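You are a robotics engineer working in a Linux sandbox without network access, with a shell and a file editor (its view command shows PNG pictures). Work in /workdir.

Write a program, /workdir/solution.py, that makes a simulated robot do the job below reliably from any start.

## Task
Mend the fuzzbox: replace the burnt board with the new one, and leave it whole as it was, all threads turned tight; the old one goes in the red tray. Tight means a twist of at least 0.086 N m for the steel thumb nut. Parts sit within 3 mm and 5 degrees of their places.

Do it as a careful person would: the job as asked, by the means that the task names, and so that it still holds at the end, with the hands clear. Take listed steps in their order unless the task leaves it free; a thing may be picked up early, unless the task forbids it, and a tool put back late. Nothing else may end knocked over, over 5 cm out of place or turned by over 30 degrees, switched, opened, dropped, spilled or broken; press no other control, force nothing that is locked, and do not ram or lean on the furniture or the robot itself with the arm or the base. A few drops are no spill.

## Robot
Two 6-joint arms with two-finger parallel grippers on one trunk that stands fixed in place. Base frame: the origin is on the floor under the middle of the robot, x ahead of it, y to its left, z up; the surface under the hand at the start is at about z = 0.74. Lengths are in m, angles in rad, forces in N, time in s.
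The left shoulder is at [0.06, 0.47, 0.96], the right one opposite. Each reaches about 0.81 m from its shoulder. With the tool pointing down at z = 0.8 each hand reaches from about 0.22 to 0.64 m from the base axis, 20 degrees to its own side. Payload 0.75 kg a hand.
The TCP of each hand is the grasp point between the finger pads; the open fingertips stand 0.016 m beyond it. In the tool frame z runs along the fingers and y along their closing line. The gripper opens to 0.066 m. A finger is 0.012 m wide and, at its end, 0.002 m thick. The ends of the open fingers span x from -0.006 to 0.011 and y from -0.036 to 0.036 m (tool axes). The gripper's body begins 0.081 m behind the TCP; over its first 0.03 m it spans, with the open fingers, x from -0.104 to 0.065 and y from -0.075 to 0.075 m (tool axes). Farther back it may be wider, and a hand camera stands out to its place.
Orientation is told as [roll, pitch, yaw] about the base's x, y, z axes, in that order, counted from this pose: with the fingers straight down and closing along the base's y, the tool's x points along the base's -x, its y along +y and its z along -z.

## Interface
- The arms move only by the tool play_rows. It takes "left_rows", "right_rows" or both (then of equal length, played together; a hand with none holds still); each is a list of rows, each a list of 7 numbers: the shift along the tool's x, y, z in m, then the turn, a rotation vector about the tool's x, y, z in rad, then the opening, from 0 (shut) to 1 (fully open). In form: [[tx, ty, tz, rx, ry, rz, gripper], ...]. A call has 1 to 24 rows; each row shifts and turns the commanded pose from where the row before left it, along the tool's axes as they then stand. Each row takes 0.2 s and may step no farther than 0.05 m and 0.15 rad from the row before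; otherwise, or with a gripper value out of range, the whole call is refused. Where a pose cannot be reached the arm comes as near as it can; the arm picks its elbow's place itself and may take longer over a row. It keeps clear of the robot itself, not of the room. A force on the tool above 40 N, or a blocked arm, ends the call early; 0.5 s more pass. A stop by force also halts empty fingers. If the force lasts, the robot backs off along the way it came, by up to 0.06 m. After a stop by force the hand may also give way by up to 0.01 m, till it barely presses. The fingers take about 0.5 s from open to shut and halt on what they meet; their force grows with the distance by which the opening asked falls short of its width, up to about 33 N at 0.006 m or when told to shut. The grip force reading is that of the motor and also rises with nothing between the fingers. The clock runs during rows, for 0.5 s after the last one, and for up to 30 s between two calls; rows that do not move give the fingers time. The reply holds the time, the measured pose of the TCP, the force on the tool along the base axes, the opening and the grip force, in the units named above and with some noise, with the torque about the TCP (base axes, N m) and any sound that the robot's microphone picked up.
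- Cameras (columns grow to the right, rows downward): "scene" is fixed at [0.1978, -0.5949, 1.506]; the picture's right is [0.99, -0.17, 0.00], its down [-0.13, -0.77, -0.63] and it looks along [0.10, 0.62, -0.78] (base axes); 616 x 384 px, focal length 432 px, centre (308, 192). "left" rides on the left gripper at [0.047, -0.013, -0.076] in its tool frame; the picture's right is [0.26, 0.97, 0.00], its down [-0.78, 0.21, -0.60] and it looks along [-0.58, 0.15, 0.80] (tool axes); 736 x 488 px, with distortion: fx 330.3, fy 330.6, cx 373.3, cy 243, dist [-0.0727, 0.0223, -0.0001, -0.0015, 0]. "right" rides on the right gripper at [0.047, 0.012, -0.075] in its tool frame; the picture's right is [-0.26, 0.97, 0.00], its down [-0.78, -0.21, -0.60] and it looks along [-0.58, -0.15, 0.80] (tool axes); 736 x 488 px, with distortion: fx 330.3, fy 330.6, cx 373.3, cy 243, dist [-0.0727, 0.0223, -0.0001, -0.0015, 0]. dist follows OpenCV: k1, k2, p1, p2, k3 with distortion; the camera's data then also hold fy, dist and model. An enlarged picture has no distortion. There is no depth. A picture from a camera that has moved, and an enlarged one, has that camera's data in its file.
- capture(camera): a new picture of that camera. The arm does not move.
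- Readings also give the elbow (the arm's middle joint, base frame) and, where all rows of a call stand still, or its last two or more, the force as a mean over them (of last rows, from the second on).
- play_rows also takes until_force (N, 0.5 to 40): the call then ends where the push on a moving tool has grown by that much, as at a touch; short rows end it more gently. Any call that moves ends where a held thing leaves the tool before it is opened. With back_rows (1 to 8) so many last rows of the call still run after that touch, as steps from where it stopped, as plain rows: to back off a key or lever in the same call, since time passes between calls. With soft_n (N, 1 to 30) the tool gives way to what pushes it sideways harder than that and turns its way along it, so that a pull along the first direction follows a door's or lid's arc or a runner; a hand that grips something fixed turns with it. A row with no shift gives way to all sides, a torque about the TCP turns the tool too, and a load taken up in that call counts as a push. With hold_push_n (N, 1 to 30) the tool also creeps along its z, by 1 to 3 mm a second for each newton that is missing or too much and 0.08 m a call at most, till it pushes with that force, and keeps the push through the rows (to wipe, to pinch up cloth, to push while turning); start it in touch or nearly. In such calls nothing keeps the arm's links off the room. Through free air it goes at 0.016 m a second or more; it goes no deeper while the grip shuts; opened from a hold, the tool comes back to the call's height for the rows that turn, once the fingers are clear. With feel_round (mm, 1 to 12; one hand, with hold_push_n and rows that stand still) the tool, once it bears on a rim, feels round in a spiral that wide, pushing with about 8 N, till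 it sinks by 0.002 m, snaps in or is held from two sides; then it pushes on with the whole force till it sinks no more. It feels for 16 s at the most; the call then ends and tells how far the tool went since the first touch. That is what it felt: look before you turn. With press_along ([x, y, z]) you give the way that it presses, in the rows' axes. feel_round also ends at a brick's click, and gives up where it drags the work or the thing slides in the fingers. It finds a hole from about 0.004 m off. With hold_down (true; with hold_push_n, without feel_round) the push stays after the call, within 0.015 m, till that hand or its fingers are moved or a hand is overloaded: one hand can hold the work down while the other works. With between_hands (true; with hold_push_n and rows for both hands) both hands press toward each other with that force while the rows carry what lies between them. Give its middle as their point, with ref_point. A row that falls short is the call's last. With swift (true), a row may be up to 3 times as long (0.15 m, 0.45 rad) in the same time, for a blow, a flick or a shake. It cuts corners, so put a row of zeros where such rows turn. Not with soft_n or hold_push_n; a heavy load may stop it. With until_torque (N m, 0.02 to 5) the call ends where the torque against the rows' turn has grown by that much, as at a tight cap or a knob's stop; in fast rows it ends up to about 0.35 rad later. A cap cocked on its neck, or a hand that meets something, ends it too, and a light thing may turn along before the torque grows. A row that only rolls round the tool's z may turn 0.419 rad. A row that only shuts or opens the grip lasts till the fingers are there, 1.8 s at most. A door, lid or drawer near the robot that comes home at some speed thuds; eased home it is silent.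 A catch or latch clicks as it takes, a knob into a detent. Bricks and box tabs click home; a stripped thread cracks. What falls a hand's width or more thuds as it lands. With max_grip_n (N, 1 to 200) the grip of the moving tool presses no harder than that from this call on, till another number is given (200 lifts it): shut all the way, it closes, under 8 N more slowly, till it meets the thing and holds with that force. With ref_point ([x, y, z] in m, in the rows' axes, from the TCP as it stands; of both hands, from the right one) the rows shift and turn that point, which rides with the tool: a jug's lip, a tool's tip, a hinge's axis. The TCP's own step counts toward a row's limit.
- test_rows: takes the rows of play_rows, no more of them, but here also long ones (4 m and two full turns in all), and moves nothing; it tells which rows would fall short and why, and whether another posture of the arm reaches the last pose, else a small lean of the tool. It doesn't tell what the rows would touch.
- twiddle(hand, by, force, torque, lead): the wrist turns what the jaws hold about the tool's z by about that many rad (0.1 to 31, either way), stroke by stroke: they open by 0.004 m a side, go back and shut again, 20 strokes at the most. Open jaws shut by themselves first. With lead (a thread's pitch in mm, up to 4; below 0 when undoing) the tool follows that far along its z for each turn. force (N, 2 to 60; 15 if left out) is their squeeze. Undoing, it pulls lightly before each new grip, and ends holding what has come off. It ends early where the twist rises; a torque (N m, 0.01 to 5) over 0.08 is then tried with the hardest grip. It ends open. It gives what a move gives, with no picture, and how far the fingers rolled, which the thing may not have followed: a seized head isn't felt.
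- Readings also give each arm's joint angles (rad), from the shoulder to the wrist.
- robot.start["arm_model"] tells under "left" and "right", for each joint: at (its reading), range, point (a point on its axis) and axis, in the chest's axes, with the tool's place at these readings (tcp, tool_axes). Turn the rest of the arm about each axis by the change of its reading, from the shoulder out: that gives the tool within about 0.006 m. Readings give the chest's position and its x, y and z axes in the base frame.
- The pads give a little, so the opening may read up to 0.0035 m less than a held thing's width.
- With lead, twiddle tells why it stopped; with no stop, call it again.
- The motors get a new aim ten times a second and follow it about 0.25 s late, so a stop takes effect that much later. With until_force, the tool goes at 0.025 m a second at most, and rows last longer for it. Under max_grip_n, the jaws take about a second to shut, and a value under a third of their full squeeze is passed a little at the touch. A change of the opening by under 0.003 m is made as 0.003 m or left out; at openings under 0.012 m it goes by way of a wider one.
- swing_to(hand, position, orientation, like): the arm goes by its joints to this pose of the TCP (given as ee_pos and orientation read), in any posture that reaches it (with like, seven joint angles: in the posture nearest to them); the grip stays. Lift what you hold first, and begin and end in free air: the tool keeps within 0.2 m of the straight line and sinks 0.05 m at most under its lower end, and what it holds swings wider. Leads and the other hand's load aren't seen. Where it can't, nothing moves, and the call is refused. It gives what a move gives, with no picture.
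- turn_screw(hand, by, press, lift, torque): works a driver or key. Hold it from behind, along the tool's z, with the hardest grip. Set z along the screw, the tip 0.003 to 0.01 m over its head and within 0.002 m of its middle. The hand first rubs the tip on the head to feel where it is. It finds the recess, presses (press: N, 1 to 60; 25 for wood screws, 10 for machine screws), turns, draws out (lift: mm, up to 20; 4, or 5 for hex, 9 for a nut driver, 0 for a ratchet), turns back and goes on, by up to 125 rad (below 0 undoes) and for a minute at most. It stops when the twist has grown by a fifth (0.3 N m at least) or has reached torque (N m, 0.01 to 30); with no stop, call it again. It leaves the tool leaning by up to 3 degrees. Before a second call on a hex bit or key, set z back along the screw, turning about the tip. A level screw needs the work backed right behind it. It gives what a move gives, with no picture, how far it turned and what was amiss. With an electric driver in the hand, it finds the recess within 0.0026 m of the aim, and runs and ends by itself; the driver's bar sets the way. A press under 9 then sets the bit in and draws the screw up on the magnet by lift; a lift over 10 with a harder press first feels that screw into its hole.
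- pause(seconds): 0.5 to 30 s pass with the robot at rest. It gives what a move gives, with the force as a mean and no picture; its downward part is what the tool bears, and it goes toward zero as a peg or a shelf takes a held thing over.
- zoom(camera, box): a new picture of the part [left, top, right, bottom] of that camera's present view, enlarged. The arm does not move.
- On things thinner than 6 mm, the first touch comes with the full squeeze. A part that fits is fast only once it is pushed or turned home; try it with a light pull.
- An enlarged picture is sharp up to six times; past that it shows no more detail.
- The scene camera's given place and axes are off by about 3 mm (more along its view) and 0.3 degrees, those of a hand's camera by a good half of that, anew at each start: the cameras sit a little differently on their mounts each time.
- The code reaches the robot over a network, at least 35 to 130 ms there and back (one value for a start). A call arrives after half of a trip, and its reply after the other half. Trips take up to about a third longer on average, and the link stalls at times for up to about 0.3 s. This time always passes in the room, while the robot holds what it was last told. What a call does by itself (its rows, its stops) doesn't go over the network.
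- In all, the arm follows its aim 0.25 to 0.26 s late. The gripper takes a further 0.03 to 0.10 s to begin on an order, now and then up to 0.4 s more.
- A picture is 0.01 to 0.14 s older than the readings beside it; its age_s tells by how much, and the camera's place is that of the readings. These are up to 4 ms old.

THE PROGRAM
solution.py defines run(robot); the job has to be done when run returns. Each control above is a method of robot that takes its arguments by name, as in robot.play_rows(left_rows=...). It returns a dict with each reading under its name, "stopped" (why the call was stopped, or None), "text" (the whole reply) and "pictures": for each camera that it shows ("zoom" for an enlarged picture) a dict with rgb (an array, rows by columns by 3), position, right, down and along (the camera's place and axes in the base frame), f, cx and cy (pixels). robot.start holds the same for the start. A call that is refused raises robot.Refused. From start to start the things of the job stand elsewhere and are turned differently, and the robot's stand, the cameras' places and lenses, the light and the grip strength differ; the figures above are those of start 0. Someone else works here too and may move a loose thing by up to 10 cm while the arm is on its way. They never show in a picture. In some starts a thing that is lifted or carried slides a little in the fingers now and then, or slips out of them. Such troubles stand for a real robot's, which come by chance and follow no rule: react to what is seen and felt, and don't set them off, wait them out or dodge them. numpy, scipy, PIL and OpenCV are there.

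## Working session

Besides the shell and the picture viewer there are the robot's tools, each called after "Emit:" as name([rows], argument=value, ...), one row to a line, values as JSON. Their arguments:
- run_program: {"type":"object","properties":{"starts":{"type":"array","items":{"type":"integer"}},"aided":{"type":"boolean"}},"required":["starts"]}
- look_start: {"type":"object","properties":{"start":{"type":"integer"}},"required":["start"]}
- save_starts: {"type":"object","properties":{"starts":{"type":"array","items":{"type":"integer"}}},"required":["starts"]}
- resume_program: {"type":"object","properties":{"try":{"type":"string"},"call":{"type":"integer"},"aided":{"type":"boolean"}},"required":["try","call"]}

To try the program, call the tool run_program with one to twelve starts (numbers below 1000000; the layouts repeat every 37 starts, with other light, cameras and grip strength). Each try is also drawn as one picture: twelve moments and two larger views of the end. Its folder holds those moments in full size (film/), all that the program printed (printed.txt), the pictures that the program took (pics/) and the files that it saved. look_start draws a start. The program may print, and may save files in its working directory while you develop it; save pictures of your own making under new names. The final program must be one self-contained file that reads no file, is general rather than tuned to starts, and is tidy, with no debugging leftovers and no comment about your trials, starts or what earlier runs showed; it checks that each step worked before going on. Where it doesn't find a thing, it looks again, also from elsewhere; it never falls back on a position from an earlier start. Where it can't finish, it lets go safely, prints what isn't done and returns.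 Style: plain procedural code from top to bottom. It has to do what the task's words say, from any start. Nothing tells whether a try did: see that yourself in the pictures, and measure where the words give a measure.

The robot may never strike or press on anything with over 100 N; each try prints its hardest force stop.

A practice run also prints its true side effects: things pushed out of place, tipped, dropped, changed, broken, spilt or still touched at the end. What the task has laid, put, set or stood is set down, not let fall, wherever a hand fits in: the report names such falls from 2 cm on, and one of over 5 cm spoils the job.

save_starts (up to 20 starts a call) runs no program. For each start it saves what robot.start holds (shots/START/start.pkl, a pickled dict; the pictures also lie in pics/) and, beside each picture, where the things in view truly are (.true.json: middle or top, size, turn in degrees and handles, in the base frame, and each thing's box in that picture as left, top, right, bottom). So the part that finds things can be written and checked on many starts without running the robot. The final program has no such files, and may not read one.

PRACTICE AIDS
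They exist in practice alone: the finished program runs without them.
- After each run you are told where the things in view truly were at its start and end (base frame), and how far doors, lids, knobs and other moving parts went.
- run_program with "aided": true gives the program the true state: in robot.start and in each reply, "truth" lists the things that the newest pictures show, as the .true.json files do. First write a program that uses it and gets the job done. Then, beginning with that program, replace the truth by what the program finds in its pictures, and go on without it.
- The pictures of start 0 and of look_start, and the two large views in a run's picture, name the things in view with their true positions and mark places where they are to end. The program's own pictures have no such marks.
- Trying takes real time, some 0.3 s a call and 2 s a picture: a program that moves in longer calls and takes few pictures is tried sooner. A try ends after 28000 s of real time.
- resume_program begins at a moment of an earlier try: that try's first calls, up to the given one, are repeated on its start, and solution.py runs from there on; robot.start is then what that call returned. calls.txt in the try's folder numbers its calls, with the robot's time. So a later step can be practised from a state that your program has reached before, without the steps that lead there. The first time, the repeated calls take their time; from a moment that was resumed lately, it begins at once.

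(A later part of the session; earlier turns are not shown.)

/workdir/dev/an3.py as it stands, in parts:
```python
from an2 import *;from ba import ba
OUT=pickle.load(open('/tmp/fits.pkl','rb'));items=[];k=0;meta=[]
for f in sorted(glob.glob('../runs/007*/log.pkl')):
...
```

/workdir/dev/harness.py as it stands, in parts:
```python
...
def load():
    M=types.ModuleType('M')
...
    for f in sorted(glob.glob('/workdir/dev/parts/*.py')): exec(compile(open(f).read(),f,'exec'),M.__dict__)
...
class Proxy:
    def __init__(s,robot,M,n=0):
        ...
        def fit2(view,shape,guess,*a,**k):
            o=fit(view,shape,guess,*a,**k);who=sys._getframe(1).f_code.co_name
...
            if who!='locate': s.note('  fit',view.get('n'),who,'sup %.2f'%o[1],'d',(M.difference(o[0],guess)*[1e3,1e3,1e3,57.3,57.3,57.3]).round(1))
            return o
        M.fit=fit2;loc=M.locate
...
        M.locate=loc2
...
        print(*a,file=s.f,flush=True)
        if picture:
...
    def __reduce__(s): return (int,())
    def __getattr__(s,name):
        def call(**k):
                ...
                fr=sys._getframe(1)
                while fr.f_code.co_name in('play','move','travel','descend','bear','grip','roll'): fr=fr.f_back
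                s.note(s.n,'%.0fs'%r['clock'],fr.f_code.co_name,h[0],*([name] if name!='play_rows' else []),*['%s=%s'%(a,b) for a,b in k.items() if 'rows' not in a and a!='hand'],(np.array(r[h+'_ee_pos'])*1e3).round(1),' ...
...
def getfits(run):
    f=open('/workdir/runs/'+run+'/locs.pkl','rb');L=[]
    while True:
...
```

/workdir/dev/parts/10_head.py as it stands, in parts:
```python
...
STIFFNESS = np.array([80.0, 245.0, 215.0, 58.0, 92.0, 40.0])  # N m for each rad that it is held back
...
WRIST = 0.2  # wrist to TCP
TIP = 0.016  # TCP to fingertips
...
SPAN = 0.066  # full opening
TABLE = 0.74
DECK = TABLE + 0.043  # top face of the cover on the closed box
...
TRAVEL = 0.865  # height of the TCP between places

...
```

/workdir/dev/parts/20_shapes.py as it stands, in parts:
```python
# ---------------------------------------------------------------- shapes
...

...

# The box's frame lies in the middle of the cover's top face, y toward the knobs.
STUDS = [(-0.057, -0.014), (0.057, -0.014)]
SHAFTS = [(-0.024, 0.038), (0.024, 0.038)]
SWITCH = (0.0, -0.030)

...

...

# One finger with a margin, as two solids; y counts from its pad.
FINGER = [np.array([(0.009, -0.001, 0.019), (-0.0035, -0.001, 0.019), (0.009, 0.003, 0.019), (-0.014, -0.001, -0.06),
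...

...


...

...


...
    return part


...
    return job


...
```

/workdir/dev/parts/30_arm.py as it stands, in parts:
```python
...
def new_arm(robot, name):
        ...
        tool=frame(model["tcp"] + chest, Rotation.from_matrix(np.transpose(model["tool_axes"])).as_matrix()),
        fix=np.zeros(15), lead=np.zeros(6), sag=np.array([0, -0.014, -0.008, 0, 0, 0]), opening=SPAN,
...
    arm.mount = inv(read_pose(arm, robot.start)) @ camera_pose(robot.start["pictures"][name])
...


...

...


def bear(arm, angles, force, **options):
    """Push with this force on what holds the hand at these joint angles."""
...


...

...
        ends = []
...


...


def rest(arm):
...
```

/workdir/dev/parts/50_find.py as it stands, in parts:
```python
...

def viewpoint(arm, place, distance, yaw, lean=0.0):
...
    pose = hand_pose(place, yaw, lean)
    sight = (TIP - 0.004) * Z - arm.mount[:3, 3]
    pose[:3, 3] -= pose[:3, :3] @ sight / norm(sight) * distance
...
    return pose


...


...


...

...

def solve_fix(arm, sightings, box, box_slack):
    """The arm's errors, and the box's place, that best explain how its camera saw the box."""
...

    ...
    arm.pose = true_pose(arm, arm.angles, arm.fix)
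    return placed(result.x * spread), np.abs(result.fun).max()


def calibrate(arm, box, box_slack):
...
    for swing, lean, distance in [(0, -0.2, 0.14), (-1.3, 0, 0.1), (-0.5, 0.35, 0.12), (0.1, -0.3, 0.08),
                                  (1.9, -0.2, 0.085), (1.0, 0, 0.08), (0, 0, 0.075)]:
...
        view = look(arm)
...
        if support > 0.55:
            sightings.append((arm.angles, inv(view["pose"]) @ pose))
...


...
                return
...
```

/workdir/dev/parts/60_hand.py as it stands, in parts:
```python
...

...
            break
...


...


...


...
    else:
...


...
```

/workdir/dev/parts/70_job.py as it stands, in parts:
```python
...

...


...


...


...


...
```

View /tmp/a.png

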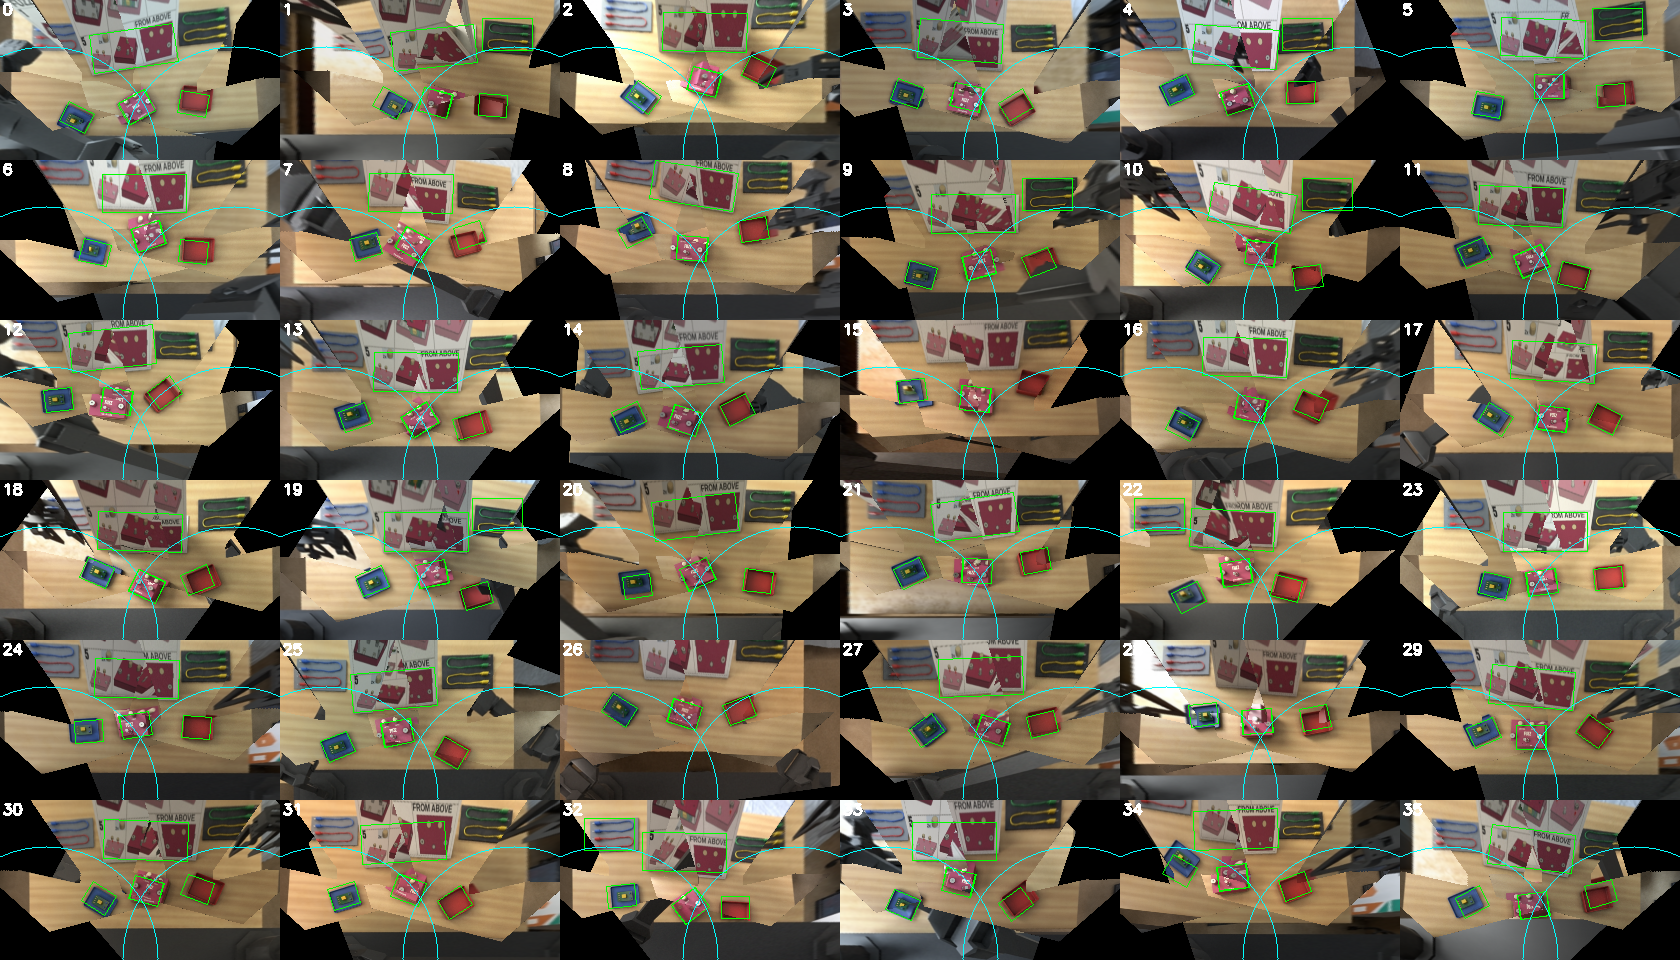

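```bash
cd /workdir; python3 - <<'E'
s=open('dev/parts/10_head.py').read()
s=s.replace("REACH = 0.594  # shoulder to wrist, short of a stretched elbow","REACH = 0.565  # shoulder to wrist, with the elbow still well bent")
s=s.replace("SPAN =","PINCH = np.array([0.002, 0, 0.010])  # where the pads take hold, in tool axes\nMAX_LEAN = 0.6\nSPAN =").replace("TRAVEL = 0.88","TRAVEL = 0.865")
open('dev/parts/10_head.py','w').write(s)
s=open('dev/parts/20_shapes.py').read()
fing=s[s.index('# One finger'):]
open('dev/parts/20_shapes.py','w').write('''# ---------------------------------------------------------------- shapes
# A shape lists its solids from front to back, each as (points, cue, traits...). The cue tells how the
# logarithms of red, green and blue step up across the outline, going in; a solid without one only hides
# what follows. Of a "top" solid only the upper edge counts, and what follows a "hollow" one lies inside it.

CUES = {"pink": (1, -2, 1), "green": (-1, 2, -1), "warm": (1.5, 0, -1.5), "red": (1.5, -1.5, 0),
        "pale": (-2, 1, 1.5), "dark": (-0.4, -0.4, -0.4), "any": (0, 0, 0)}

# The box's frame lies in the middle of the cover's top face, y toward the knobs.
STUDS = [(-0.057, -0.014), (0.057, -0.014)]
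SHAFTS = [(-0.024, 0.038), (0.024, 0.038)]
SWITCH = (0.0, -0.030)

BUTTON = [(prism(circle(0.0063, *SWITCH), 0.023), "green"), (prism(circle(0.009, *SWITCH), 0, 0.023), None)]
CLOSED = BUTTON + [(np.vstack([prism(oblong(0.145, 0.12), 0), prism(oblong(0.143, 0.118), -0.04)]), "pink", "top")]
COVER = BUTTON + [(prism(oblong(0.145, 0.12), -0.003, 0), "pink")]
PINS = [(prism(circle(0.0035, *at), -0.035, 0.014), None) for at in STUDS + SHAFTS]
FLOOR = prism(oblong(0.1342, 0.1091, 0.003), -0.0352)
CASE = PINS + [(prism(circle(0.0085, *at), -0.035, -0.011), None) for at in SHAFTS] + [
    (prism(oblong(0.1452, 0.12, 0.006), -0.04, -0.0041), "pink", "top", "hollow"), (FLOOR, None, "hollow"),
    (prism(oblong(0.139, 0.1145, 0.003), -0.0025), "green", "hollow"), (FLOOR, "green")]
NUT = [(prism(circle(0.0106), 0.0125), "pale", "hollow"), (prism(circle(0.0028), 0.013), "dark")]
KNOB = [(prism(circle(0.0088), 0.016), "pale"), (prism(circle(0.0097), 0.0006, 0.0147), "any")]
FITTED_NUT = [(prism(circle(0.0106), 0.0125), "green"), (prism(circle(0.011), 0, 0.013), None)]
FITTED_KNOB = [(prism(circle(0.0097), 0.0006, 0.0147), "green")]
TRAY = [(prism(oblong(0.14, 0.11, 0.0075), 0.003, 0.0225), "warm", "top")]

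HANDLE = prism(oblong(0.0196, 0.0156), 0.0096, 0.0242)
PLATE = prism(oblong(0.0759, 0.0459), 0.008, 0.0096)
CAPACITORS = [(prism(circle(0.004, 0.028, y), 0.0096, 0.018), None) for y in (-0.012, 0.012)]
RESISTORS = [(prism(oblong(0.009, 0.003, 0.001, -0.028, y), 0.0116), "red") for y in (-0.015, -0.005, 0.005, 0.015)]
NEW_BOARD = [(HANDLE, "warm")] + CAPACITORS + RESISTORS + [(PLATE, "green")]
BURNT_BOARD = [(HANDLE, None)] + CAPACITORS + [(PLATE, "dark")]

'''+fing+'''

def shifted(shape, pose):
    return [(carry(pose, solid), *rest) for solid, *rest in shape]


# ---------------------------------------------------------------- things

def new_thing(name, shape, size, level_z=TABLE, **facts):
    """size is the thing's length and width, level_z the height of its frame when it stands on the table."""
    return SimpleNamespace(name=name, shape=shape, size=size, level_z=level_z, round=size[0] == size[1],
                           pose=None, spot=None, fitted=False, **facts)


def new_part(name, shape, size, seat, pinch, width, depth, fitted_shape=(), level_z=TABLE):
    """seat is the part's place in the box's frame and depth how far above it the part begins to go in.
    It is gripped at pinch, in its own frame, and the opening then reads width."""
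    part = new_thing(name, shape, size, level_z, seat=frame(seat), pinch=np.array(pinch), width=width, depth=depth,
                     fitted_shape=shifted(fitted_shape, frame(seat)), in_hand=None)
    part.fitted = True
    return part


def new_job(robot):
    job = SimpleNamespace(
        arms=[new_arm(robot, "left"), new_arm(robot, "right")],
        box=new_thing("the fuzzbox", None, (0.151, 0.12), DECK),
        tray=new_thing("the red tray", TRAY, (0.14, 0.11)),
        knobs=[new_part(f"the {side} knob", KNOB, (0.02, 0.02), (*at, 0.002), (0, 0, 0.009), 0.018, 0.012, FITTED_KNOB)
               for side, at in zip(("left", "right"), SHAFTS)],
        nuts=[new_part(f"the {side} nut", NUT, (0.022, 0.022), (*at, 0), (0, 0, 0.0095), 0.02, 0.014, FITTED_NUT)
              for side, at in zip(("left", "right"), STUDS)],
        cover=new_part("the cover", COVER, (0.145, 0.12), (0, 0, 0), (*SWITCH, 0.012), 0.012, 0.017,
                       level_z=TABLE + 0.003),
        burnt=new_part("the burnt board", BURNT_BOARD, (0.076, 0.046), (0, -0.02, -0.036), (0, 0, 0.019), 0.015, 0.008),
        spare=new_part("the new board", NEW_BOARD, (0.076, 0.046), (0, -0.02, -0.036), (0, 0, 0.019), 0.015, 0.008),
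        drawn=np.zeros(3))
    job.things = [job.box, job.tray, *job.knobs, *job.nuts, job.cover, job.burnt, job.spare]
    job.arms[0].other, job.arms[1].other = job.arms[::-1]
    set_fitted(job, job.spare, False)
    return job


def set_fitted(job, part, fitted):
    part.fitted = fitted
    on_top = [solid for small in job.nuts + job.knobs if small.fitted for solid in small.fitted_shape]
    job.box.shape = on_top + CLOSED if job.cover.fitted else CASE


def pose_of(job, thing):
    return job.box.pose @ thing.seat if thing.fitted else thing.pose


''')
s=open('dev/parts/30_arm.py').read()
s=s.replace("opening=SPAN)","opening=SPAN,\n        held=None, pressing=False)")
s=s[:s.index('def rest(')]+'''def travel(arm, goal):
    """Go to the goal over the top of everything on the table."""
    ends = [raised(pose, max(0.0, TRAVEL - pose[2, 3])) for pose in (arm.pose, goal)]
    if norm(difference(goal, arm.pose) * [1, 1, 0, 0.1, 0.1, 0.1]) < 0.015:
        ends = []
    move(arm, *ends, goal)


def descend(arm, goal):
    travel(arm, raised(goal, 0.03))
    for height in (0.016, 0.006, 0):
        move(arm, raised(goal, height), stride=0.004)


def rest(arm):
    """Take the hand out of the other one's way."""
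    home = hand_pose([0.3, 0.38 * arm.side, 0.97], -0.4 * arm.side)
    if arm.pressing:
        bear(arm, arm.angles, 0 * Z)
        move(arm, raised(arm.pose, 0.012), raised(arm.pose @ frame(-0.06 * Z), 0.05), stride=0.015, free=False)
        glide(arm, home)
        arm.pressing = False
    elif norm(difference(home, arm.pose)[:3]) > 0.04:
        travel(arm, home)


'''
s=s.replace("def bear(",'''def roll(arm, angle, pace=0.4, **options):
    """Turn the wrist alone, clockwise as seen from above."""
    angles = np.linspace(0, angle, int(abs(angle) / pace) + 2)[1:]
    return play(arm, [arm.command @ frame(axes=turn(between * Z)) for between in angles], **options)


def bear(''')
open('dev/parts/30_arm.py','w').write(s)
s=open('dev/parts/50_find.py').read()
solve=s[s.index('def solve_fix'):s.index('def calibrate')]
open('dev/parts/50_find.py','w').write('''# ---------------------------------------------------------------- finding things

def viewpoint(arm, place, distance, yaw, lean=0.0):
    """A pose that shows the place just beyond the fingertips, swung round it into reach."""
    pose = hand_pose(place, yaw, lean)
    sight = (TIP - 0.004) * Z - arm.mount[:3, 3]
    pose[:3, 3] -= pose[:3, :3] @ sight / norm(sight) * distance
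    while stretch(arm, pose) > REACH + 0.015:
        axes = turn(heading(arm, pose[:3, 3]) * Z)
        pose = nudge(pose, np.r_[axes @ X * -0.002, axes @ Y * -0.02])
    return pose


def locate(view, shape, guesses, slack):
    return max((fit(view, shape, guess, slack) for guess in guesses), key=lambda found: found[1], default=(None, 0.0))


def glimpse(view, thing):
    """Whether the picture shows the thing about where it was; if so, its pose is renewed."""
    yaws = [0.0] if thing.round else [-0.14, -0.07, 0, 0.07, 0.14]
    height_slack = 0.0007 if thing.round else 0.002
    pose, support = locate(view, thing.shape, sweep(view, thing.shape, thing.pose, 0.018, 0.002, yaws, 3),
                           [0.01, 0.01, height_slack, 0.004, 0.004, 0.001 if thing.round else 0.1])
    if support > 0.5:
        thing.pose = level(pose[:3, 3], yaw_of(pose))
    return support > 0.5


def scan(job, view, thing, span):
    """Whether the picture shows the thing anywhere within span of where it was; if so, its pose is renewed."""
    yaws = [0.0] if thing.round else np.arange(36) * np.pi / 18
    step = np.clip(thing.size[0] / 18, 0.0025, 0.006)
    others = [pose_of(job, other) for other in job.things if other is not thing and not (thing is job.box and other.fitted)]
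    guesses = [guess for guess in sweep(view, thing.shape, thing.pose, span, step, yaws, 14)
               if all(other is None or norm((guess - other)[:2, 3]) > 0.01 + thing.size[1] / 4 for other in others)]
    slack = [0.01, 0.01, 0.002, 0.01, 0.01, 0.001] if thing.round else [0.015] * 3 + [0.08] * 3
    pose, support = locate(view, thing.shape, guesses, slack)
    if support > 0.5:
        thing.pose = level([*pose[:2, 3], thing.pose[2, 3]], yaw_of(pose))
    return support > 0.5


def search(job, arm, thing, span=0.15):
    """Look for the thing from high up and from several sides; gives True each time that it seems to show."""
    place = thing.pose[:3, 3].copy()
    for swing, lean, shift in [(0, -0.3, (0, 0)), (0.9, -0.1, (0, 0)), (-0.7, -0.3, (0, 0)), (0.5, -0.3, (-0.08, -0.08)),
                               (0.5, -0.3, (-0.08, 0.08)), (0, 0, (0.05, 0))]:
        arm.opening = SPAN
        travel(arm, viewpoint(arm, place + [*shift, 0], 0.22, heading(arm, place) + swing * arm.side, lean))
        thing.pose = level(place + [*shift, 0], yaw_of(thing.pose))
        if scan(job, look(arm), thing, span):
            yield True
    thing.pose[:3, 3] = place


def inspect(arm, thing):
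    """Whether a close look, from one side or another, shows the thing where it was."""
    for swing, lean in [(0, -0.25), (0.9, 0.05)]:
        place = thing.pose[:3, 3]
        arm.opening = SPAN
        distance = max(0.075, DECK + 0.055 - place[2])
        travel(arm, viewpoint(arm, place, distance, heading(arm, place) + swing * arm.side, lean))
        if glimpse(look(arm), thing):
            return True
    return False


def find(job, arm, thing):
    rest(arm.other)
    require(inspect(arm, thing) or any(inspect(arm, thing) for _ in search(job, arm, thing)),
            thing.name + " was not found")


def bare_table(arm, cells):
    """Which cells of the table on the arm's side show plain wood."""
    bare = np.zeros(cells.shape[:2], np.uint8)
    for place, yaw in [((0.34, 0.44), 0.1), ((0.3, 0.12), -0.2), ((0.4, 0.3), -1.4)]:
        arm.opening = SPAN
        travel(arm, hand_pose([place[0], place[1] * arm.side, 1.0], yaw * arm.side, -0.35))
        view = look(arm)
        shades = np.log(cv2.GaussianBlur(view["rgb"], (0, 0), 1.5) + 12)
        smooth = cv2.morphologyEx(shades, cv2.MORPH_GRADIENT, np.ones((7, 7))).max(-1) < 0.16
        hues = -np.diff(shades, axis=-1)
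        seen = sample(view["free"], project(view, cells))
        seen_hues = sample(hues, project(view, cells))[seen > 0]
        wood = np.median(seen_hues[seen_hues[:, 1] >= np.median(seen_hues[:, 1])], axis=0)
        wooden = (np.abs(hues - wood) < [0.2, 0.6 * wood[1]]).all(-1) | (view["rgb"].min(-1) > 205)
        bare |= seen & sample((smooth & wooden).astype(np.uint8), project(view, cells))
    return bare


def choose_spot(job, arms, part):
    """Pick a free place on the table for the part, which the given arms all reach."""
    rest(arms[0].other)
    cells = np.stack(np.meshgrid(np.arange(0.1, 0.7, 0.004), np.arange(-0.72, 0.72, 0.004), TABLE, indexing="ij"), -1)
    cells = cells[:, :, 0]
    bare = bare_table(arms[0], cells)
    for other in job.things:
        for pose in (None if other.fitted else other.pose, other.spot):
            if other is not part and pose is not None:
                bare[(np.abs(carry(inv(pose), cells)[..., :2]) < np.array(other.size) / 2 + 0.006).all(-1)] = 0
    room = cv2.distanceTransform(np.pad(bare, 1), cv2.DIST_L2, 5)[1:-1, 1:-1] * 0.004

    # The table is sure to reach as far as the things that stand on it.
    box = job.box.pose[:3, 3]
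    standing = np.array([thing.pose[:2, 3] for thing in (job.box, job.tray, job.spare)])
    beyond = 0.05 + part.size[1] / 2
    allowed = ((cells[..., :2] > standing.min(0) - [beyond, beyond + 0.08])
               & (cells[..., :2] < standing.max(0) + [0.1, beyond + 0.08])).all(-1)
    shared = len(arms) > 1
    for arm in arms:
        away = norm(cells[..., :2] - arm.points[1][:2], axis=-1)
        allowed &= (away > 0.24) & (away < REACH + (0.06 if shared else -0.04))
    if not shared:
        allowed &= norm(cells - box, axis=-1) > 0.15 + part.size[1] / 2
    wish = [box[0] - 0.08, 0 if shared else box[1] + 0.2 * arms[0].side, TABLE]

    best = -np.inf
    plan = np.stack(np.meshgrid(*[np.linspace(-0.5, 0.5, 11) * max(side, 0.04) for side in part.size], 0), -1)
    for yaw in [-np.pi / 2] if shared or part.round else -np.pi / 2 + arms[0].side * np.array([0, 0.5, 1, 1.57, -0.5]):
        offsets = np.unique((carry(level(0 * Z, yaw), plan.reshape(-1, 3))[:, :2] / 0.004).round().astype(int), axis=0)
        margin = np.min([np.roll(room, -offset, (0, 1)) for offset in offsets], axis=0)
        merit = np.where(allowed & (margin > 0.009), np.minimum(margin, 0.035) - 0.08 * norm(cells - wish, axis=-1), -np.inf)
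        if merit.max() > best + 0.001:
            best, part.spot = merit.max(), level([*cells.reshape(-1, 3)[merit.argmax(), :2], part.level_z], yaw)
    note('spot', part.name, best, None if part.spot is None else part.spot[:3, 3], picture=(bare, allowed, part))
    return best > -np.inf


# ---------------------------------------------------------------- calibration

'''+solve+'''def calibrate(arm, box, box_slack):
    """Look at the box from several sides to learn where the hand truly is. Tells whether the looks agree."""
    sightings, miss = [], np.inf
    rest(arm.other)
    for swing, lean, distance in [(0, -0.2, 0.14), (-1.3, 0, 0.1), (-0.5, 0.35, 0.12), (0.1, -0.3, 0.08),
                                  (1.9, -0.2, 0.085), (1.0, 0, 0.08), (0, 0, 0.075)]:
        place = box.pose[:3, 3]
        move(arm, viewpoint(arm, place, distance, heading(arm, place) + swing * arm.side, lean))
        view = look(arm)
        guesses = sweep(view, box.shape, box.pose, 0.036 if len(sightings) < 2 else 0.012, 0.003, (-0.1, 0, 0.1), 2)
        pose, support = locate(view, box.shape, guesses, [0.015] * 3 + [0.08] * 3)
        if support > 0.55:
            sightings.append((arm.angles, inv(view["pose"]) @ pose))
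            box.pose, miss = solve_fix(arm, sightings, box.pose, box_slack)
    note('calib', arm.name, len(sightings), round(miss, 2), (arm.fix * 1e3).round(1), box.pose[:3, 3].round(4))
    return len(sightings) >= 6 and support > 0.55 and miss < 6


def get_bearings(job):
    """Find the box and calibrate both arms on it: the second arm on the place that the first one found."""
    job.box.pose = level([0.39, 0.03, DECK])
    for arm in job.arms * 2:
        rest(arm.other)
        if any(search(job, arm, job.box, 0.2)):
            first = min(job.arms, key=lambda either: stretch(either, job.box.pose))
            if calibrate(first, job.box, 0.03) and calibrate(first.other, job.box, 0.0003):
                return
    raise RuntimeError("the fuzzbox was not seen clearly")


''')
s=open('dev/parts/50_find.py').read().replace("np.median(np.abs(result.fun[:-18]))","np.abs(result.fun).max()")
open('dev/parts/50_find.py','w').write(s)
open('dev/parts/60_hand.py','w').write('''# ---------------------------------------------------------------- handling

def pinch_pose(arm, place, yaw):
    """The pose whose pads pinch the place, leant no more than the reach needs, and that lean."""
    for lean in np.arange(0, 1.2, 0.02):
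        pose = hand_pose(place, yaw, lean) @ frame(-PINCH)
        if stretch(arm, pose) < REACH:
            break
    return pose, lean


def grip_pose(arm, part, pose):
    """How the arm grips the part at this pose: a round one from anywhere, the others across their width."""
    place = carry(pose, part.pinch)
    yaw = heading(arm, place)
    if not part.round:
        yaw = yaw_of(pose) + (0 if arm.side > 0 else np.pi)
    return pinch_pose(arm, place, yaw)


def nearer_arm(job, part, pose):
    return min(job.arms, key=lambda arm: grip_pose(arm, part, pose)[1] + 3 * stretch(arm, pose))


def pressing_pose(arm, box, part):
    """How the arm's shut fingers, lying low, bear on the box while the other hand works on the part."""
    across, along, height = part.seat[:3, 3]
    if height < 0:
        tip, way = (0.033, -0.052, -0.005), (-0.56, 0.83)  # on the front rim of the open case
    elif along > 0 and across * arm.side > 0:
        tip, way = (0.005, 0.008, 0), (-0.56, 0.83)  # in the middle, for the far knob
    else:
        tip, way = (0.056, 0.017, 0), (-0.87, 0.5)  # at its own end of the cover
    yaw = yaw_of(box) + np.arctan2(way[1], -arm.side * way[0])
    return hand_pose(carry(box, np.multiply(tip, [-arm.side, 1, 1])), yaw, 1.1) @ frame([-0.008, 0, -TIP])


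def hold_box(job, arm, part):
    """Press the box down on the table until the arm is sent to rest."""
    goal = pressing_pose(arm, job.box.pose, part)
    arm.opening, arm.pressing = 0.0, True
    glide(arm, raised(goal, 0.08))
    for height in (0.035, 0.014, 0.005):
        move(arm, raised(goal, height), stride=0.008)
    move(arm, raised(goal, -0.003), stride=0.002, free=False)
    require(abs(arm.pose[2, 3] - goal[2, 3]) < 0.005, "the holding hand met something on its way down")
    bear(arm, arm.angles, -30 * Z)
    require(abs(arm.pose[2, 3] - goal[2, 3]) < 0.007, "the holding hand slid off the box")


def grasp(job, arm, part, hand):
    arm.opening = part.width + 0.015
    descend(arm, hand)
    take_hold(job, arm, part)


def take_hold(job, arm, part):
    grip(arm, 0)
    require(abs(arm.width - part.width) < 0.003, "the fingers missed " + part.name)
    part.in_hand = inv(arm.pose) @ pose_of(job, part)
    part.in_hand[1, 3] -= carry(part.in_hand, part.pinch)[1]
    arm.held = part


def check_hold(arm):
    """See how the held part lies in the fingers now. Gives the picture, with the part marked as in the way."""
    part, view = arm.held, look(arm)
    require(arm.width > 0.004, part.name + " slipped out of the fingers")
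    from_hand = dict(view, pose=inv(arm.pose) @ view["pose"])
    slack = [0.002, 0.0005, 0.001, 0.005, 0.02, 0.001 if part.round else 0.03]
    pose, support = fit(from_hand, part.shape, part.in_hand, slack)
    if support > 0.4:
        part.in_hand = pose
    for solid, *_ in part.shape:
        blank_out(view, carry(arm.pose @ part.in_hand, solid * [1.1, 1.1, 1]))
    return view


def hand_for(arm, pose):
    """The hand's pose that brings the held part to this pose; a round part may end turned about its axis."""
    hand = pose @ inv(arm.held.in_hand)
    if arm.held.round:
        hand = level(pose[:3, 3], heading(arm, pose[:3, 3]) - facing(arm, hand)) @ frame(-pose[:3, 3]) @ hand
    return hand


def let_go(arm):
    bear(arm, arm.angles, 0 * Z)
    grip(arm, arm.width + 0.014)
    arm.held = None


def withdraw(arm):
    let_go(arm)
    move(arm, raised(arm.pose, 0.035), stride=0.007, free=False)


def set_down(arm, pose):
    part = arm.held
    travel(arm, raised(hand_for(arm, pose), 0.035))
    check_hold(arm)
    hand = hand_for(arm, pose)
    for height in (0.018, 0.005):
        move(arm, raised(hand, height), stride=0.005)
    move(arm, raised(hand, -0.005), stride=0.002, free=False)
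    reached = arm.pose @ part.in_hand
    note('down', part.name, (difference(reached, pose) * 1e3).round(1))
    part.pose, part.spot = level([*reached[:2, 3], pose[2, 3]], yaw_of(reached)), None
    withdraw(arm)


def pick_up(job, arm, part):
    find(job, arm, part)
    grasp(job, arm, part, grip_pose(arm, part, part.pose)[0])
    move(arm, raised(arm.pose, 0.02), stride=0.005, free=False)


def height_over_seat(job, arm):
    return (arm.pose @ arm.held.in_hand)[2, 3] - (job.box.pose @ arm.held.seat)[2, 3]


def lift_off(job, arm, start):
    """Draw the held part straight up until it is clear of its pins."""
    part = arm.held
    move(arm, raised(start, part.depth + 0.012), stride=0.002, free=False)
    require(arm.pose[2, 3] > start[2, 3] + part.depth + 0.002, part.name + " does not come off")
    part.pose = pose_of(job, part)
    set_fitted(job, part, False)


def lower_in(job, arm, sunk):
    """Bring the held part over its seat and lower it until it is no more than sunk above it."""
    part = arm.held
    for attempt in range(8):
        travel(arm, raised(hand_for(arm, job.box.pose @ part.seat), 0.05 - part.seat[2, 3]))
        view = check_hold(arm)
        if part is job.cover or not (glimpse(view, job.box)):
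            watch_box(job, arm, attempt == 0)
        offset = 0.0006 * np.sqrt(attempt) * turn(2.4 * attempt * Z) @ X
        hand = hand_for(arm, frame(offset) @ job.box.pose @ part.seat)
        travel(arm, raised(hand, part.depth + 0.02))
        for height in (0.011, 0.006, 0.003):
            move(arm, raised(hand, part.depth + height), stride=0.002)
        note('aim', part.name, (difference(arm.pose, hand) * 1e3).round(1))
        for height in (part.depth - 0.004, sunk - 0.006):
            move(arm, raised(hand, height), stride=0.0012, free=False)
            note('   over seat', round(height_over_seat(job, arm) * 1e3, 1), (difference(arm.pose, hand) * 1e3).round(1))
        if arm.width > 0.004 and height_over_seat(job, arm) < sunk:
            return
        move(arm, raised(arm.pose, 0.015), stride=0.003, free=False)
    raise RuntimeError(part.name + " does not go onto its seat")


def watch_box(job, arm, keep):
    """Have the other hand look at the box while this one's load hides it."""
    before, place, other = job.box.pose, job.box.pose[:3, 3], arm.other
    other.opening = SPAN
    travel(other, viewpoint(other, place, 0.22, heading(other, place), 0.45))
    view = look(other)
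    blank_out(view, carry(arm.pose @ arm.held.in_hand, arm.held.shape[-1][0] * [1.05, 1.05, 1]))
    require(glimpse(view, job.box), "the fuzzbox is no longer where it was")
    if keep and norm((job.box.pose - before)[:2, 3]) < 0.003:
        job.box.pose = before


''')
open('dev/parts/70_job.py','w').write('''# ---------------------------------------------------------------- steps

def prepare(job):
    get_bearings(job)
    for arm, thing, height in zip(job.arms, (job.spare, job.tray), (TABLE + 0.004, TABLE)):
        thing.pose = level([job.box.pose[0, 3], job.box.pose[1, 3] + 0.28 * arm.side, height])
        rest(arm.other)
        require(any(search(job, arm, thing, 0.18)), thing.name + " was not found")
    choose_spot(job, [nearer_arm(job, job.cover, job.box.pose)], job.cover)


def begin_removal(job, part, arms):
    require(choose_spot(job, arms, part), "there is no room on the table for " + part.name)
    find(job, arms[0], job.box)


def unplug(job, arm, part, hand):
    """Pull a push-fit part off, harder and harder, while the other hand holds the box down."""
    hold_box(job, arm.other, part)
    grasp(job, arm, part, hand)
    start, angles = arm.pose, arm.angles
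    for force in range(6, 36, 2):
        reply = bear(arm, angles, force * Z)
        if "pop" in reply["text"] or arm.pose[2, 3] > start[2, 3] + 0.004:
            break
    note('pulled', part.name, force)
    lift_off(job, arm, start)


def push_home(job, arm):
    angles = arm.angles
    for force in range(12, 36, 4):
        reply = bear(arm, angles, -force * Z)
        note('   push', force, round(height_over_seat(job, arm) * 1e3, 1))
        if "click" in reply["text"]:
            break


def take_off_knob(job, knob):
    arm = nearer_arm(job, knob, pose_of(job, knob))
    begin_removal(job, knob, [arm])
    place = carry(pose_of(job, knob), knob.pinch)
    held_from = facing(arm.other, pressing_pose(arm.other, job.box.pose, knob))
    apart = np.clip(wrap(held_from - heading(arm, place)) * arm.side, 1.3, 2.1)
    unplug(job, arm, knob, pinch_pose(arm, place, held_from - apart * arm.side)[0])
    set_down(arm, knob.spot)


def nut_pose(arm, place, height):
    return hand_pose([*place[:2], DECK + height + 0.0035 + TIP], heading(arm, place))


def wind_back(arm, place, height, angle):
    """Open, turn the wrist to this angle from its middle and take the nut again."""
    grip(arm, 0.03)
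    roll(arm, arm.side * arm.angles[5] + angle)
    move(arm, hand_pose(nut_pose(arm, place, height)[:3, 3], facing(arm, arm.pose)), stride=0.002)
    grip(arm, 0)
    require(abs(arm.width - 0.02) < 0.003, "the fingers missed the nut")


def take_off_nut(job, nut):
    arm = nearer_arm(job, nut, pose_of(job, nut))
    begin_removal(job, nut, [arm])
    hold_box(job, arm.other, nut)
    place = pose_of(job, nut)[:3, 3]
    arm.opening = 0.035
    descend(arm, nut_pose(arm, place, 0))
    for stroke in range(14):
        wind_back(arm, place, min(THREAD, stroke * 0.0007), STROKE / 2)
        roll(arm, -STROKE)
        if stroke >= 6:
            wind_back(arm, place, THREAD, 0.3)
            roll(arm, -0.3)
            start = arm.pose
            move(arm, raised(start, 0.01), stride=0.002, free=False)
            note('free?', stroke, (arm.pose[2, 3] - start[2, 3]) * 1e3)
            if arm.pose[2, 3] > start[2, 3] + 0.004:
                break
            bear(arm, arm.angles, 0 * Z)
    nut.in_hand, arm.held = inv(start) @ level([*start[:2, 3], DECK + THREAD]), nut
    lift_off(job, arm, start)
    set_down(arm, nut.spot)


def take_off_cover(job, cover):
    arm = nearer_arm(job, cover, pose_of(job, cover))
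    begin_removal(job, cover, [arm])
    grasp(job, arm, cover, grip_pose(arm, cover, pose_of(job, cover))[0])
    lift_off(job, arm, arm.pose)
    set_down(arm, cover.spot)


def tray_place(job, arm, board):
    """Where the board goes in the red tray: along it or across, as suits the arm."""
    places = [raised(job.tray.pose @ frame(axes=turn(k * np.pi / 4 * Z)), 0.004) for k in range(8)]
    return min(places, key=lambda place: abs(wrap(facing(arm, grip_pose(arm, board, place)[0]) - heading(arm, place[:3, 3]))))


def reaches(arm, part, pose):
    return grip_pose(arm, part, pose)[1] < MAX_LEAN


def put_in_tray(job, arm):
    board = arm.held
    for _ in range(4):
        place = job.tray.pose[:3, 3]
        travel(arm, raised(hand_for(arm, tray_place(job, arm, board)), 0.1))
        view = check_hold(arm)
        if glimpse(view, job.tray):
            return set_down(arm, tray_place(job, arm, board))
        travel(arm, raised(arm.pose, 0.15))
        scan(job, check_hold(arm), job.tray, 0.13)
    raise RuntimeError("the red tray is no longer where it was")


def take_out_board(job, board):
    able = [arm for arm in job.arms if reaches(arm, board, pose_of(job, board)) and reaches(arm, board, tray_place(job, arm, board))]
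    arm = able[0] if able else nearer_arm(job, board, pose_of(job, board))
    if able:
        find(job, arm, job.box)
    else:
        begin_removal(job, board, [arm, arm.other])
    unplug(job, arm, board, grip_pose(arm, board, pose_of(job, board))[0])
    rest(arm.other)
    move(arm, raised(arm.pose, 0.045), stride=0.007)
    if not able:
        set_down(arm, board.spot)
        arm = arm.other
        pick_up(job, arm, board)
    put_in_tray(job, arm)


def fetch(job, part):
    """Pick the part up with an arm that can fit it, by way of the other arm if need be."""
    seat = job.box.pose @ part.seat
    arm = nearer_arm(job, part, part.pose)
    if not reaches(arm, part, seat):
        require(choose_spot(job, [arm, arm.other], part), "there is no room to pass on " + part.name)
        pick_up(job, arm, part)
        set_down(arm, part.spot)
        arm = arm.other
    find(job, arm, job.box)
    pick_up(job, arm, part)
    return arm


def plug_in(job, part):
    arm = fetch(job, part)
    lower_in(job, arm, part.depth - 0.003)
    push_home(job, arm)
    withdraw(arm)
    set_fitted(job, part, True)


def put_on_cover(job, cover):
    arm = fetch(job, cover)
    lower_in(job, arm, 0.003)
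    withdraw(arm)
    set_fitted(job, cover, True)


def put_on_nut(job, nut):
    arm = fetch(job, nut)
    lower_in(job, arm, 0.008)
    place = arm.pose[:3, 3] if False else (arm.pose @ nut.in_hand)[:3, 3]
    let_go(arm)
    set_fitted(job, nut, True)
    hold_box(job, arm.other, nut)
    for stroke in range(14):
        wind_back(arm, place, max(0.0, THREAD - (stroke + 1) * 0.0007), -STROKE / 2)
        if roll(arm, STROKE, 0.4 if stroke < 4 else 0.1, until_torque=0.09)["stopped"]:
            note('stop', stroke, arm.angles[5])
            wind_back(arm, place, max(0.0, THREAD - (stroke + 1) * 0.0007), 0)
            if roll(arm, 0.7, 0.03, until_torque=0.17)["stopped"]:
                note('tight', arm.angles[5])
                break
    withdraw(arm)


def steps_of(job):
    return ([(take_off_knob, knob) for knob in job.knobs] + [(take_off_nut, nut) for nut in job.nuts]
            + [(take_off_cover, job.cover), (take_out_board, job.burnt), (plug_in, job.spare), (put_on_cover, job.cover)]
            + [(put_on_nut, nut) for nut in job.nuts] + [(plug_in, knob) for knob in job.knobs])


''')
s=open('dev/parts/10_head.py').read()
s=s.replace("TRAVEL =","THREAD = 0.0046  # how far a nut rises before it is free\nSTROKE = 5.5  # turn of the wrist for each grip on a nut\nTRAVEL =")
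open('dev/parts/10_head.py','w').write(s)
s=open('dev/harness.py').read()
s=s.replace("M.note=lambda *a:None","M.note=lambda *a,**k:None")
i=s.index("        def loc2");j=s.index("        M.locate=loc2")
s=s[:i]+'''        def loc2(view,shape,gs,*a,**k):
            o=loc(view,shape,gs,*a,**k);fr=sys._getframe(1);t=fr.f_locals.get('thing') or fr.f_locals.get('box') or fr.f_locals.get('part')
            if o[0] is None: s.note('  locate none');return o
            pickle.dump((view.get('n'),fr.f_code.co_name,t.name,shape,t.pose,o[0],o[1]),open('locs.pkl','ab'))
            s.note('  see',view.get('n'),fr.f_code.co_name,t.name[4:],'sup %.2f'%o[1],'at',(o[0][:3,3]*1e3).round(1),'d',(M.difference(o[0],t.pose)*[1e3,1e3,1e3,57.3,57.3,57.3]).round(1));return o
'''+s[j:]
s=s.replace("            pickle.dump((view.get('n'),who,shape,guess,a,k,o[0],o[1]),open('fits.pkl','ab'))\n","            if who!='locate': pickle.dump((view.get('n'),who,getattr(sys._getframe(1).f_locals.get('part'),'name',''),shape,guess,o[0],o[1]),open('locs.pkl','ab'))\n").replace("s.note('  fit',who,","s.note('  fit',view.get('n'),who,").replace("/fits.pkl","/locs.pkl")
s=s.replace("    def note(s,*a): print(*a,file=s.f,flush=True)",'''    def note(s,*a,picture=None):
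        print(*a,file=s.f,flush=True)
        if picture:
            b,al,p=picture;im=np.dstack([b*160,b*160,b*160+al*80]).astype(np.uint8).copy()
            if p.spot is not None:
                P=s.M.carry(p.spot,s.M.prism(s.M.oblong(*p.size),0));cv2.polylines(im,[cv2.convexHull(np.c_[(P[:,1]+.72)/.004,(P[:,0]-.1)/.004].astype(np.int32))],True,(0,255,0),1)
            cv2.imwrite('map_%03d.png'%s.n,im[::-1,::-1])''')
s=s.replace("            else: s.note(s.n,name,k.get('camera'))\n","").replace("in('play','move')","in('play','move','travel','descend','bear','grip','roll')")
open('dev/harness.py','w').write(s)
E
cat > dev/main.py <<'E'
def run(robot):
    import traceback
    robot,job=begin(robot,CK)
    try:
        if not CK:
            job=new_job(robot);prepare(job);job.k=0;robot.save('00',job)
        for k,(f,p) in enumerate(steps_of(job)):
            if k<job.k or k>=END: continue
            note('=====',k,f.__name__,p.name);f(job,p);job.k=k+1;robot.save('%02d'%job.k,job)
        if END>11:
            find(job,job.arms[0],job.box)
            for a in job.arms: rest(a)
    except Exception: note(traceback.format_exc())
E
cat > dev/go.sh <<'E'
#!/bin/bash
# go.sh [checkpoint] [end]
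cd /workdir; cat dev/hdr.py > solution.py; echo "CK=${1:+'$1'}${1:-None}" | sed "s/'\(.*\)'.*/'\1'/" >> solution.py; echo "END=${2:-99}" >> solution.py; cat dev/main.py >> solution.py
E
chmod +x dev/go.sh; dev/go.sh; grep -n '^CK' solution.py; python3 - <<'E'
import sys;sys.path.insert(0,'/workdir/dev')
import harness,numpy as np
from tru import *
M=harness.load();globals().update({k:v for k,v in M.__dict__.items() if k[:2]!='__'})
for i in range(37):
    job=new_job(SimpleNamespace(start=start(i)));T={t['name']:t for t in truth(i)}
    c=T['fuzzbox cover'];job.box.pose=level([*c['centre'][:2],DECK],np.radians(c['yaw']));o=[]
    for p in job.knobs+job.nuts+[job.cover,job.burnt]:
        a=nearer_arm(job,p,pose_of(job,p));o.append('%s%.2f/%.2f'%(a.name[0],grip_pose(a,p,pose_of(job,p))[1],stretch(a.other,pressing_pose(a.other,job.box.pose,p))))
    print(i,c['centre'][:2],int(c['yaw']),*o,'board',*['%.2f'%grip_pose(a,job.burnt,pose_of(job,job.burnt))[1] for a in job.arms])
E
```

```text
10:CK=None
0 [0.316, 0.018] -61 l0.00/0.37 l0.00/0.40 l0.00/0.40 r0.00/0.32 l0.00/0.40 l0.00/0.31 board 0.00 0.00
1 [0.339, -0.075] -105 r0.00/0.41 r0.00/0.44 r0.00/0.41 r0.00/0.41 r0.00/0.41 r0.00/0.38 board 0.24 0.00
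2 [0.444, -0.02] -105 r0.34/0.45 r0.14/0.44 l0.10/0.37 r0.00/0.45 r0.10/0.45 r0.12/0.38 board 0.38 0.12
3 [0.367, 0.067] -103 l0.00/0.49 l0.00/0.39 l0.00/0.39 l0.00/0.39 l0.00/0.39 l0.00/0.46 board 0.00 0.26
4 [0.355, 0.114] -72 l0.00/0.48 l0.00/0.46 l0.00/0.46 l0.00/0.46 l0.00/0.46 l0.00/0.42 board 0.00 0.58
5 [0.42, -0.045] -90 r0.20/0.42 r0.02/0.46 l0.06/0.36 r0.00/0.42 r0.00/0.42 r0.00/0.41 board 0.32 0.00
6 [0.471, -0.04] -73 r0.38/0.43 r0.28/0.51 l0.18/0.45 r0.00/0.43 r0.08/0.43 r0.14/0.48 board 0.46 0.14
7 [0.432, 0.033] -120 l0.20/0.52 r0.22/0.41 l0.00/0.41 r0.04/0.47 l0.00/0.41 l0.00/0.51 board 0.00 0.30
8 [0.41, 0.042] -94 l0.02/0.46 l0.18/0.40 l0.00/0.40 r0.02/0.36 l0.00/0.40 l0.00/0.42 board 0.00 0.28
9 [0.326, 0.006] -75 l0.00/0.37 r0.00/0.41 l0.00/0.36 r0.00/0.31 l0.00/0.36 l0.00/0.31 board 0.00 0.00
10 [0.384, -0.001] -97 l0.10/0.42 r0.04/0.40 l0.00/0.35 r0.00/0.37 r0.00/0.37 l0.00/0.38 board 0.00 0.00
11 [0.346, 0.043] -67 l0.00/0.41 l0.00/0.42 l0.00/0.42 r0.00/0.29 l0.00/0.42 l0.00/0.35 board 0.00 0.08
12 [0.444, 0.118] -98 l0.00/0.55 l0.04/0.48 l0.00/0.48 l0.00/0.48 l0.00/0.48 l0.00/0.51 board 0.00 0.78
13 [0.352, 0.002] -58 l0.00/0.38 l0.08/0.43 l0.00/0.43 r0.00/0.35 l0.00/0.43 r0.00/0.47 board 0.00 0.00
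14 [0.35, 0.077] -108 l0.00/0.51 l0.00/0.40 l0.00/0.40 l0.00/0.40 l0.00/0.40 l0.00/0.49 board 0.00 0.26
15 [0.457, 0.026] -96 l0.24/0.47 r0.38/0.42 l0.00/0.42 r0.10/0.41 l0.10/0.42 l0.14/0.43 board 0.14 0.36
16 [0.407, 0.048] -101 l0.02/0.48 l0.16/0.40 l0.00/0.40 r0.02/0.37 l0.00/0.40 l0.00/0.44 board 0.00 0.28
17 [0.358, -0.062] -97 r0.00/0.40 r0.00/0.44 r0.00/0.40 r0.00/0.40 r0.00/0.40 r0.00/0.39 board 0.22 0.00
18 [0.32, -0.033] -115 r0.00/0.40 r0.00/0.39 l0.00/0.30 r0.00/0.40 r0.00/0.40 r0.00/0.33 board 0.00 0.00
19 [0.382, -0.059] -79 r0.04/0.39 r0.00/0.48 r0.00/0.39 r0.00/0.39 r0.00/0.39 r0.00/0.45 board 0.26 0.00
20 [0.38, 0.014] -67 l0.00/0.40 l0.14/0.42 l0.00/0.42 r0.00/0.34 l0.00/0.42 l0.00/0.34 board 0.00 0.00
21 [0.397, 0.016] -92 l0.06/0.43 r0.16/0.40 l0.00/0.38 r0.00/0.36 l0.00/0.38 l0.00/0.38 board 0.00 0.10
22 [0.387, 0.12] -80 l0.00/0.50 l0.00/0.47 l0.00/0.47 l0.00/0.47 l0.00/0.47 l0.00/0.45 board 0.00 0.70
23 [0.341, -0.008] -82 l0.00/0.37 r0.00/0.41 l0.00/0.34 r0.00/0.33 r0.00/0.33 r0.00/0.38 board 0.00 0.00
24 [0.425, 0.023] -80 l0.08/0.44 l0.28/0.43 l0.00/0.43 r0.02/0.36 l0.02/0.43 l0.04/0.38 board 0.04 0.26
25 [0.389, 0.114] -80 l0.00/0.50 l0.00/0.46 l0.00/0.46 l0.00/0.46 l0.00/0.46 l0.00/0.44 board 0.00 0.66
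26 [0.479, 0.078] -107 l0.18/0.55 l0.28/0.46 l0.00/0.46 l0.14/0.46 l0.00/0.46 l0.00/0.51 board 0.00 0.68
27 [0.4, -0.058] -108 r0.06/0.45 r0.00/0.45 l0.10/0.31 r0.00/0.45 r0.00/0.45 r0.00/0.39 board 0.40 0.00
28 [0.445, 0.016] -87 l0.20/0.45 r0.34/0.43 l0.00/0.42 r0.04/0.39 l0.10/0.42 l0.12/0.39 board 0.12 0.30
29 [0.366, 0.045] -90 l0.00/0.44 l0.04/0.38 l0.00/0.38 r0.00/0.32 l0.00/0.38 l0.00/0.40 board 0.00 0.16
30 [0.398, -0.03] -105 r0.16/0.42 r0.00/0.43 l0.00/0.33 r0.00/0.42 r0.00/0.42 r0.00/0.36 board 0.20 0.00
31 [0.402, 0.06] -109 l0.00/0.51 l0.10/0.41 l0.00/0.41 l0.00/0.41 l0.00/0.41 l0.00/0.48 board 0.00 0.32
32 [0.323, 0.05] -52 l0.00/0.41 l0.00/0.46 l0.00/0.46 r0.00/0.31 l0.00/0.46 l0.00/0.35 board 0.00 0.02
33 [0.439, 0.109] -104 l0.00/0.55 l0.04/0.46 l0.00/0.46 l0.00/0.46 l0.00/0.46 l0.00/0.52 board 0.00 0.68
34 [0.466, 0.138] -83 l0.00/0.56 l0.04/0.53 l0.00/0.53 l0.00/0.53 l0.00/0.53 l0.00/0.50 board 0.00 1.18
35 [0.326, 0.034] -82 l0.00/0.40 l0.00/0.36 l0.00/0.36 r0.00/0.29 l0.00/0.36 l0.00/0.36 board 0.00 0.00
36 [0.462, 0.112] -102 l0.00/0.56 l0.12/0.48 l0.00/0.48 l0.00/0.48 l0.00/0.48 l0.00/0.52 board 0.00 0.82
```

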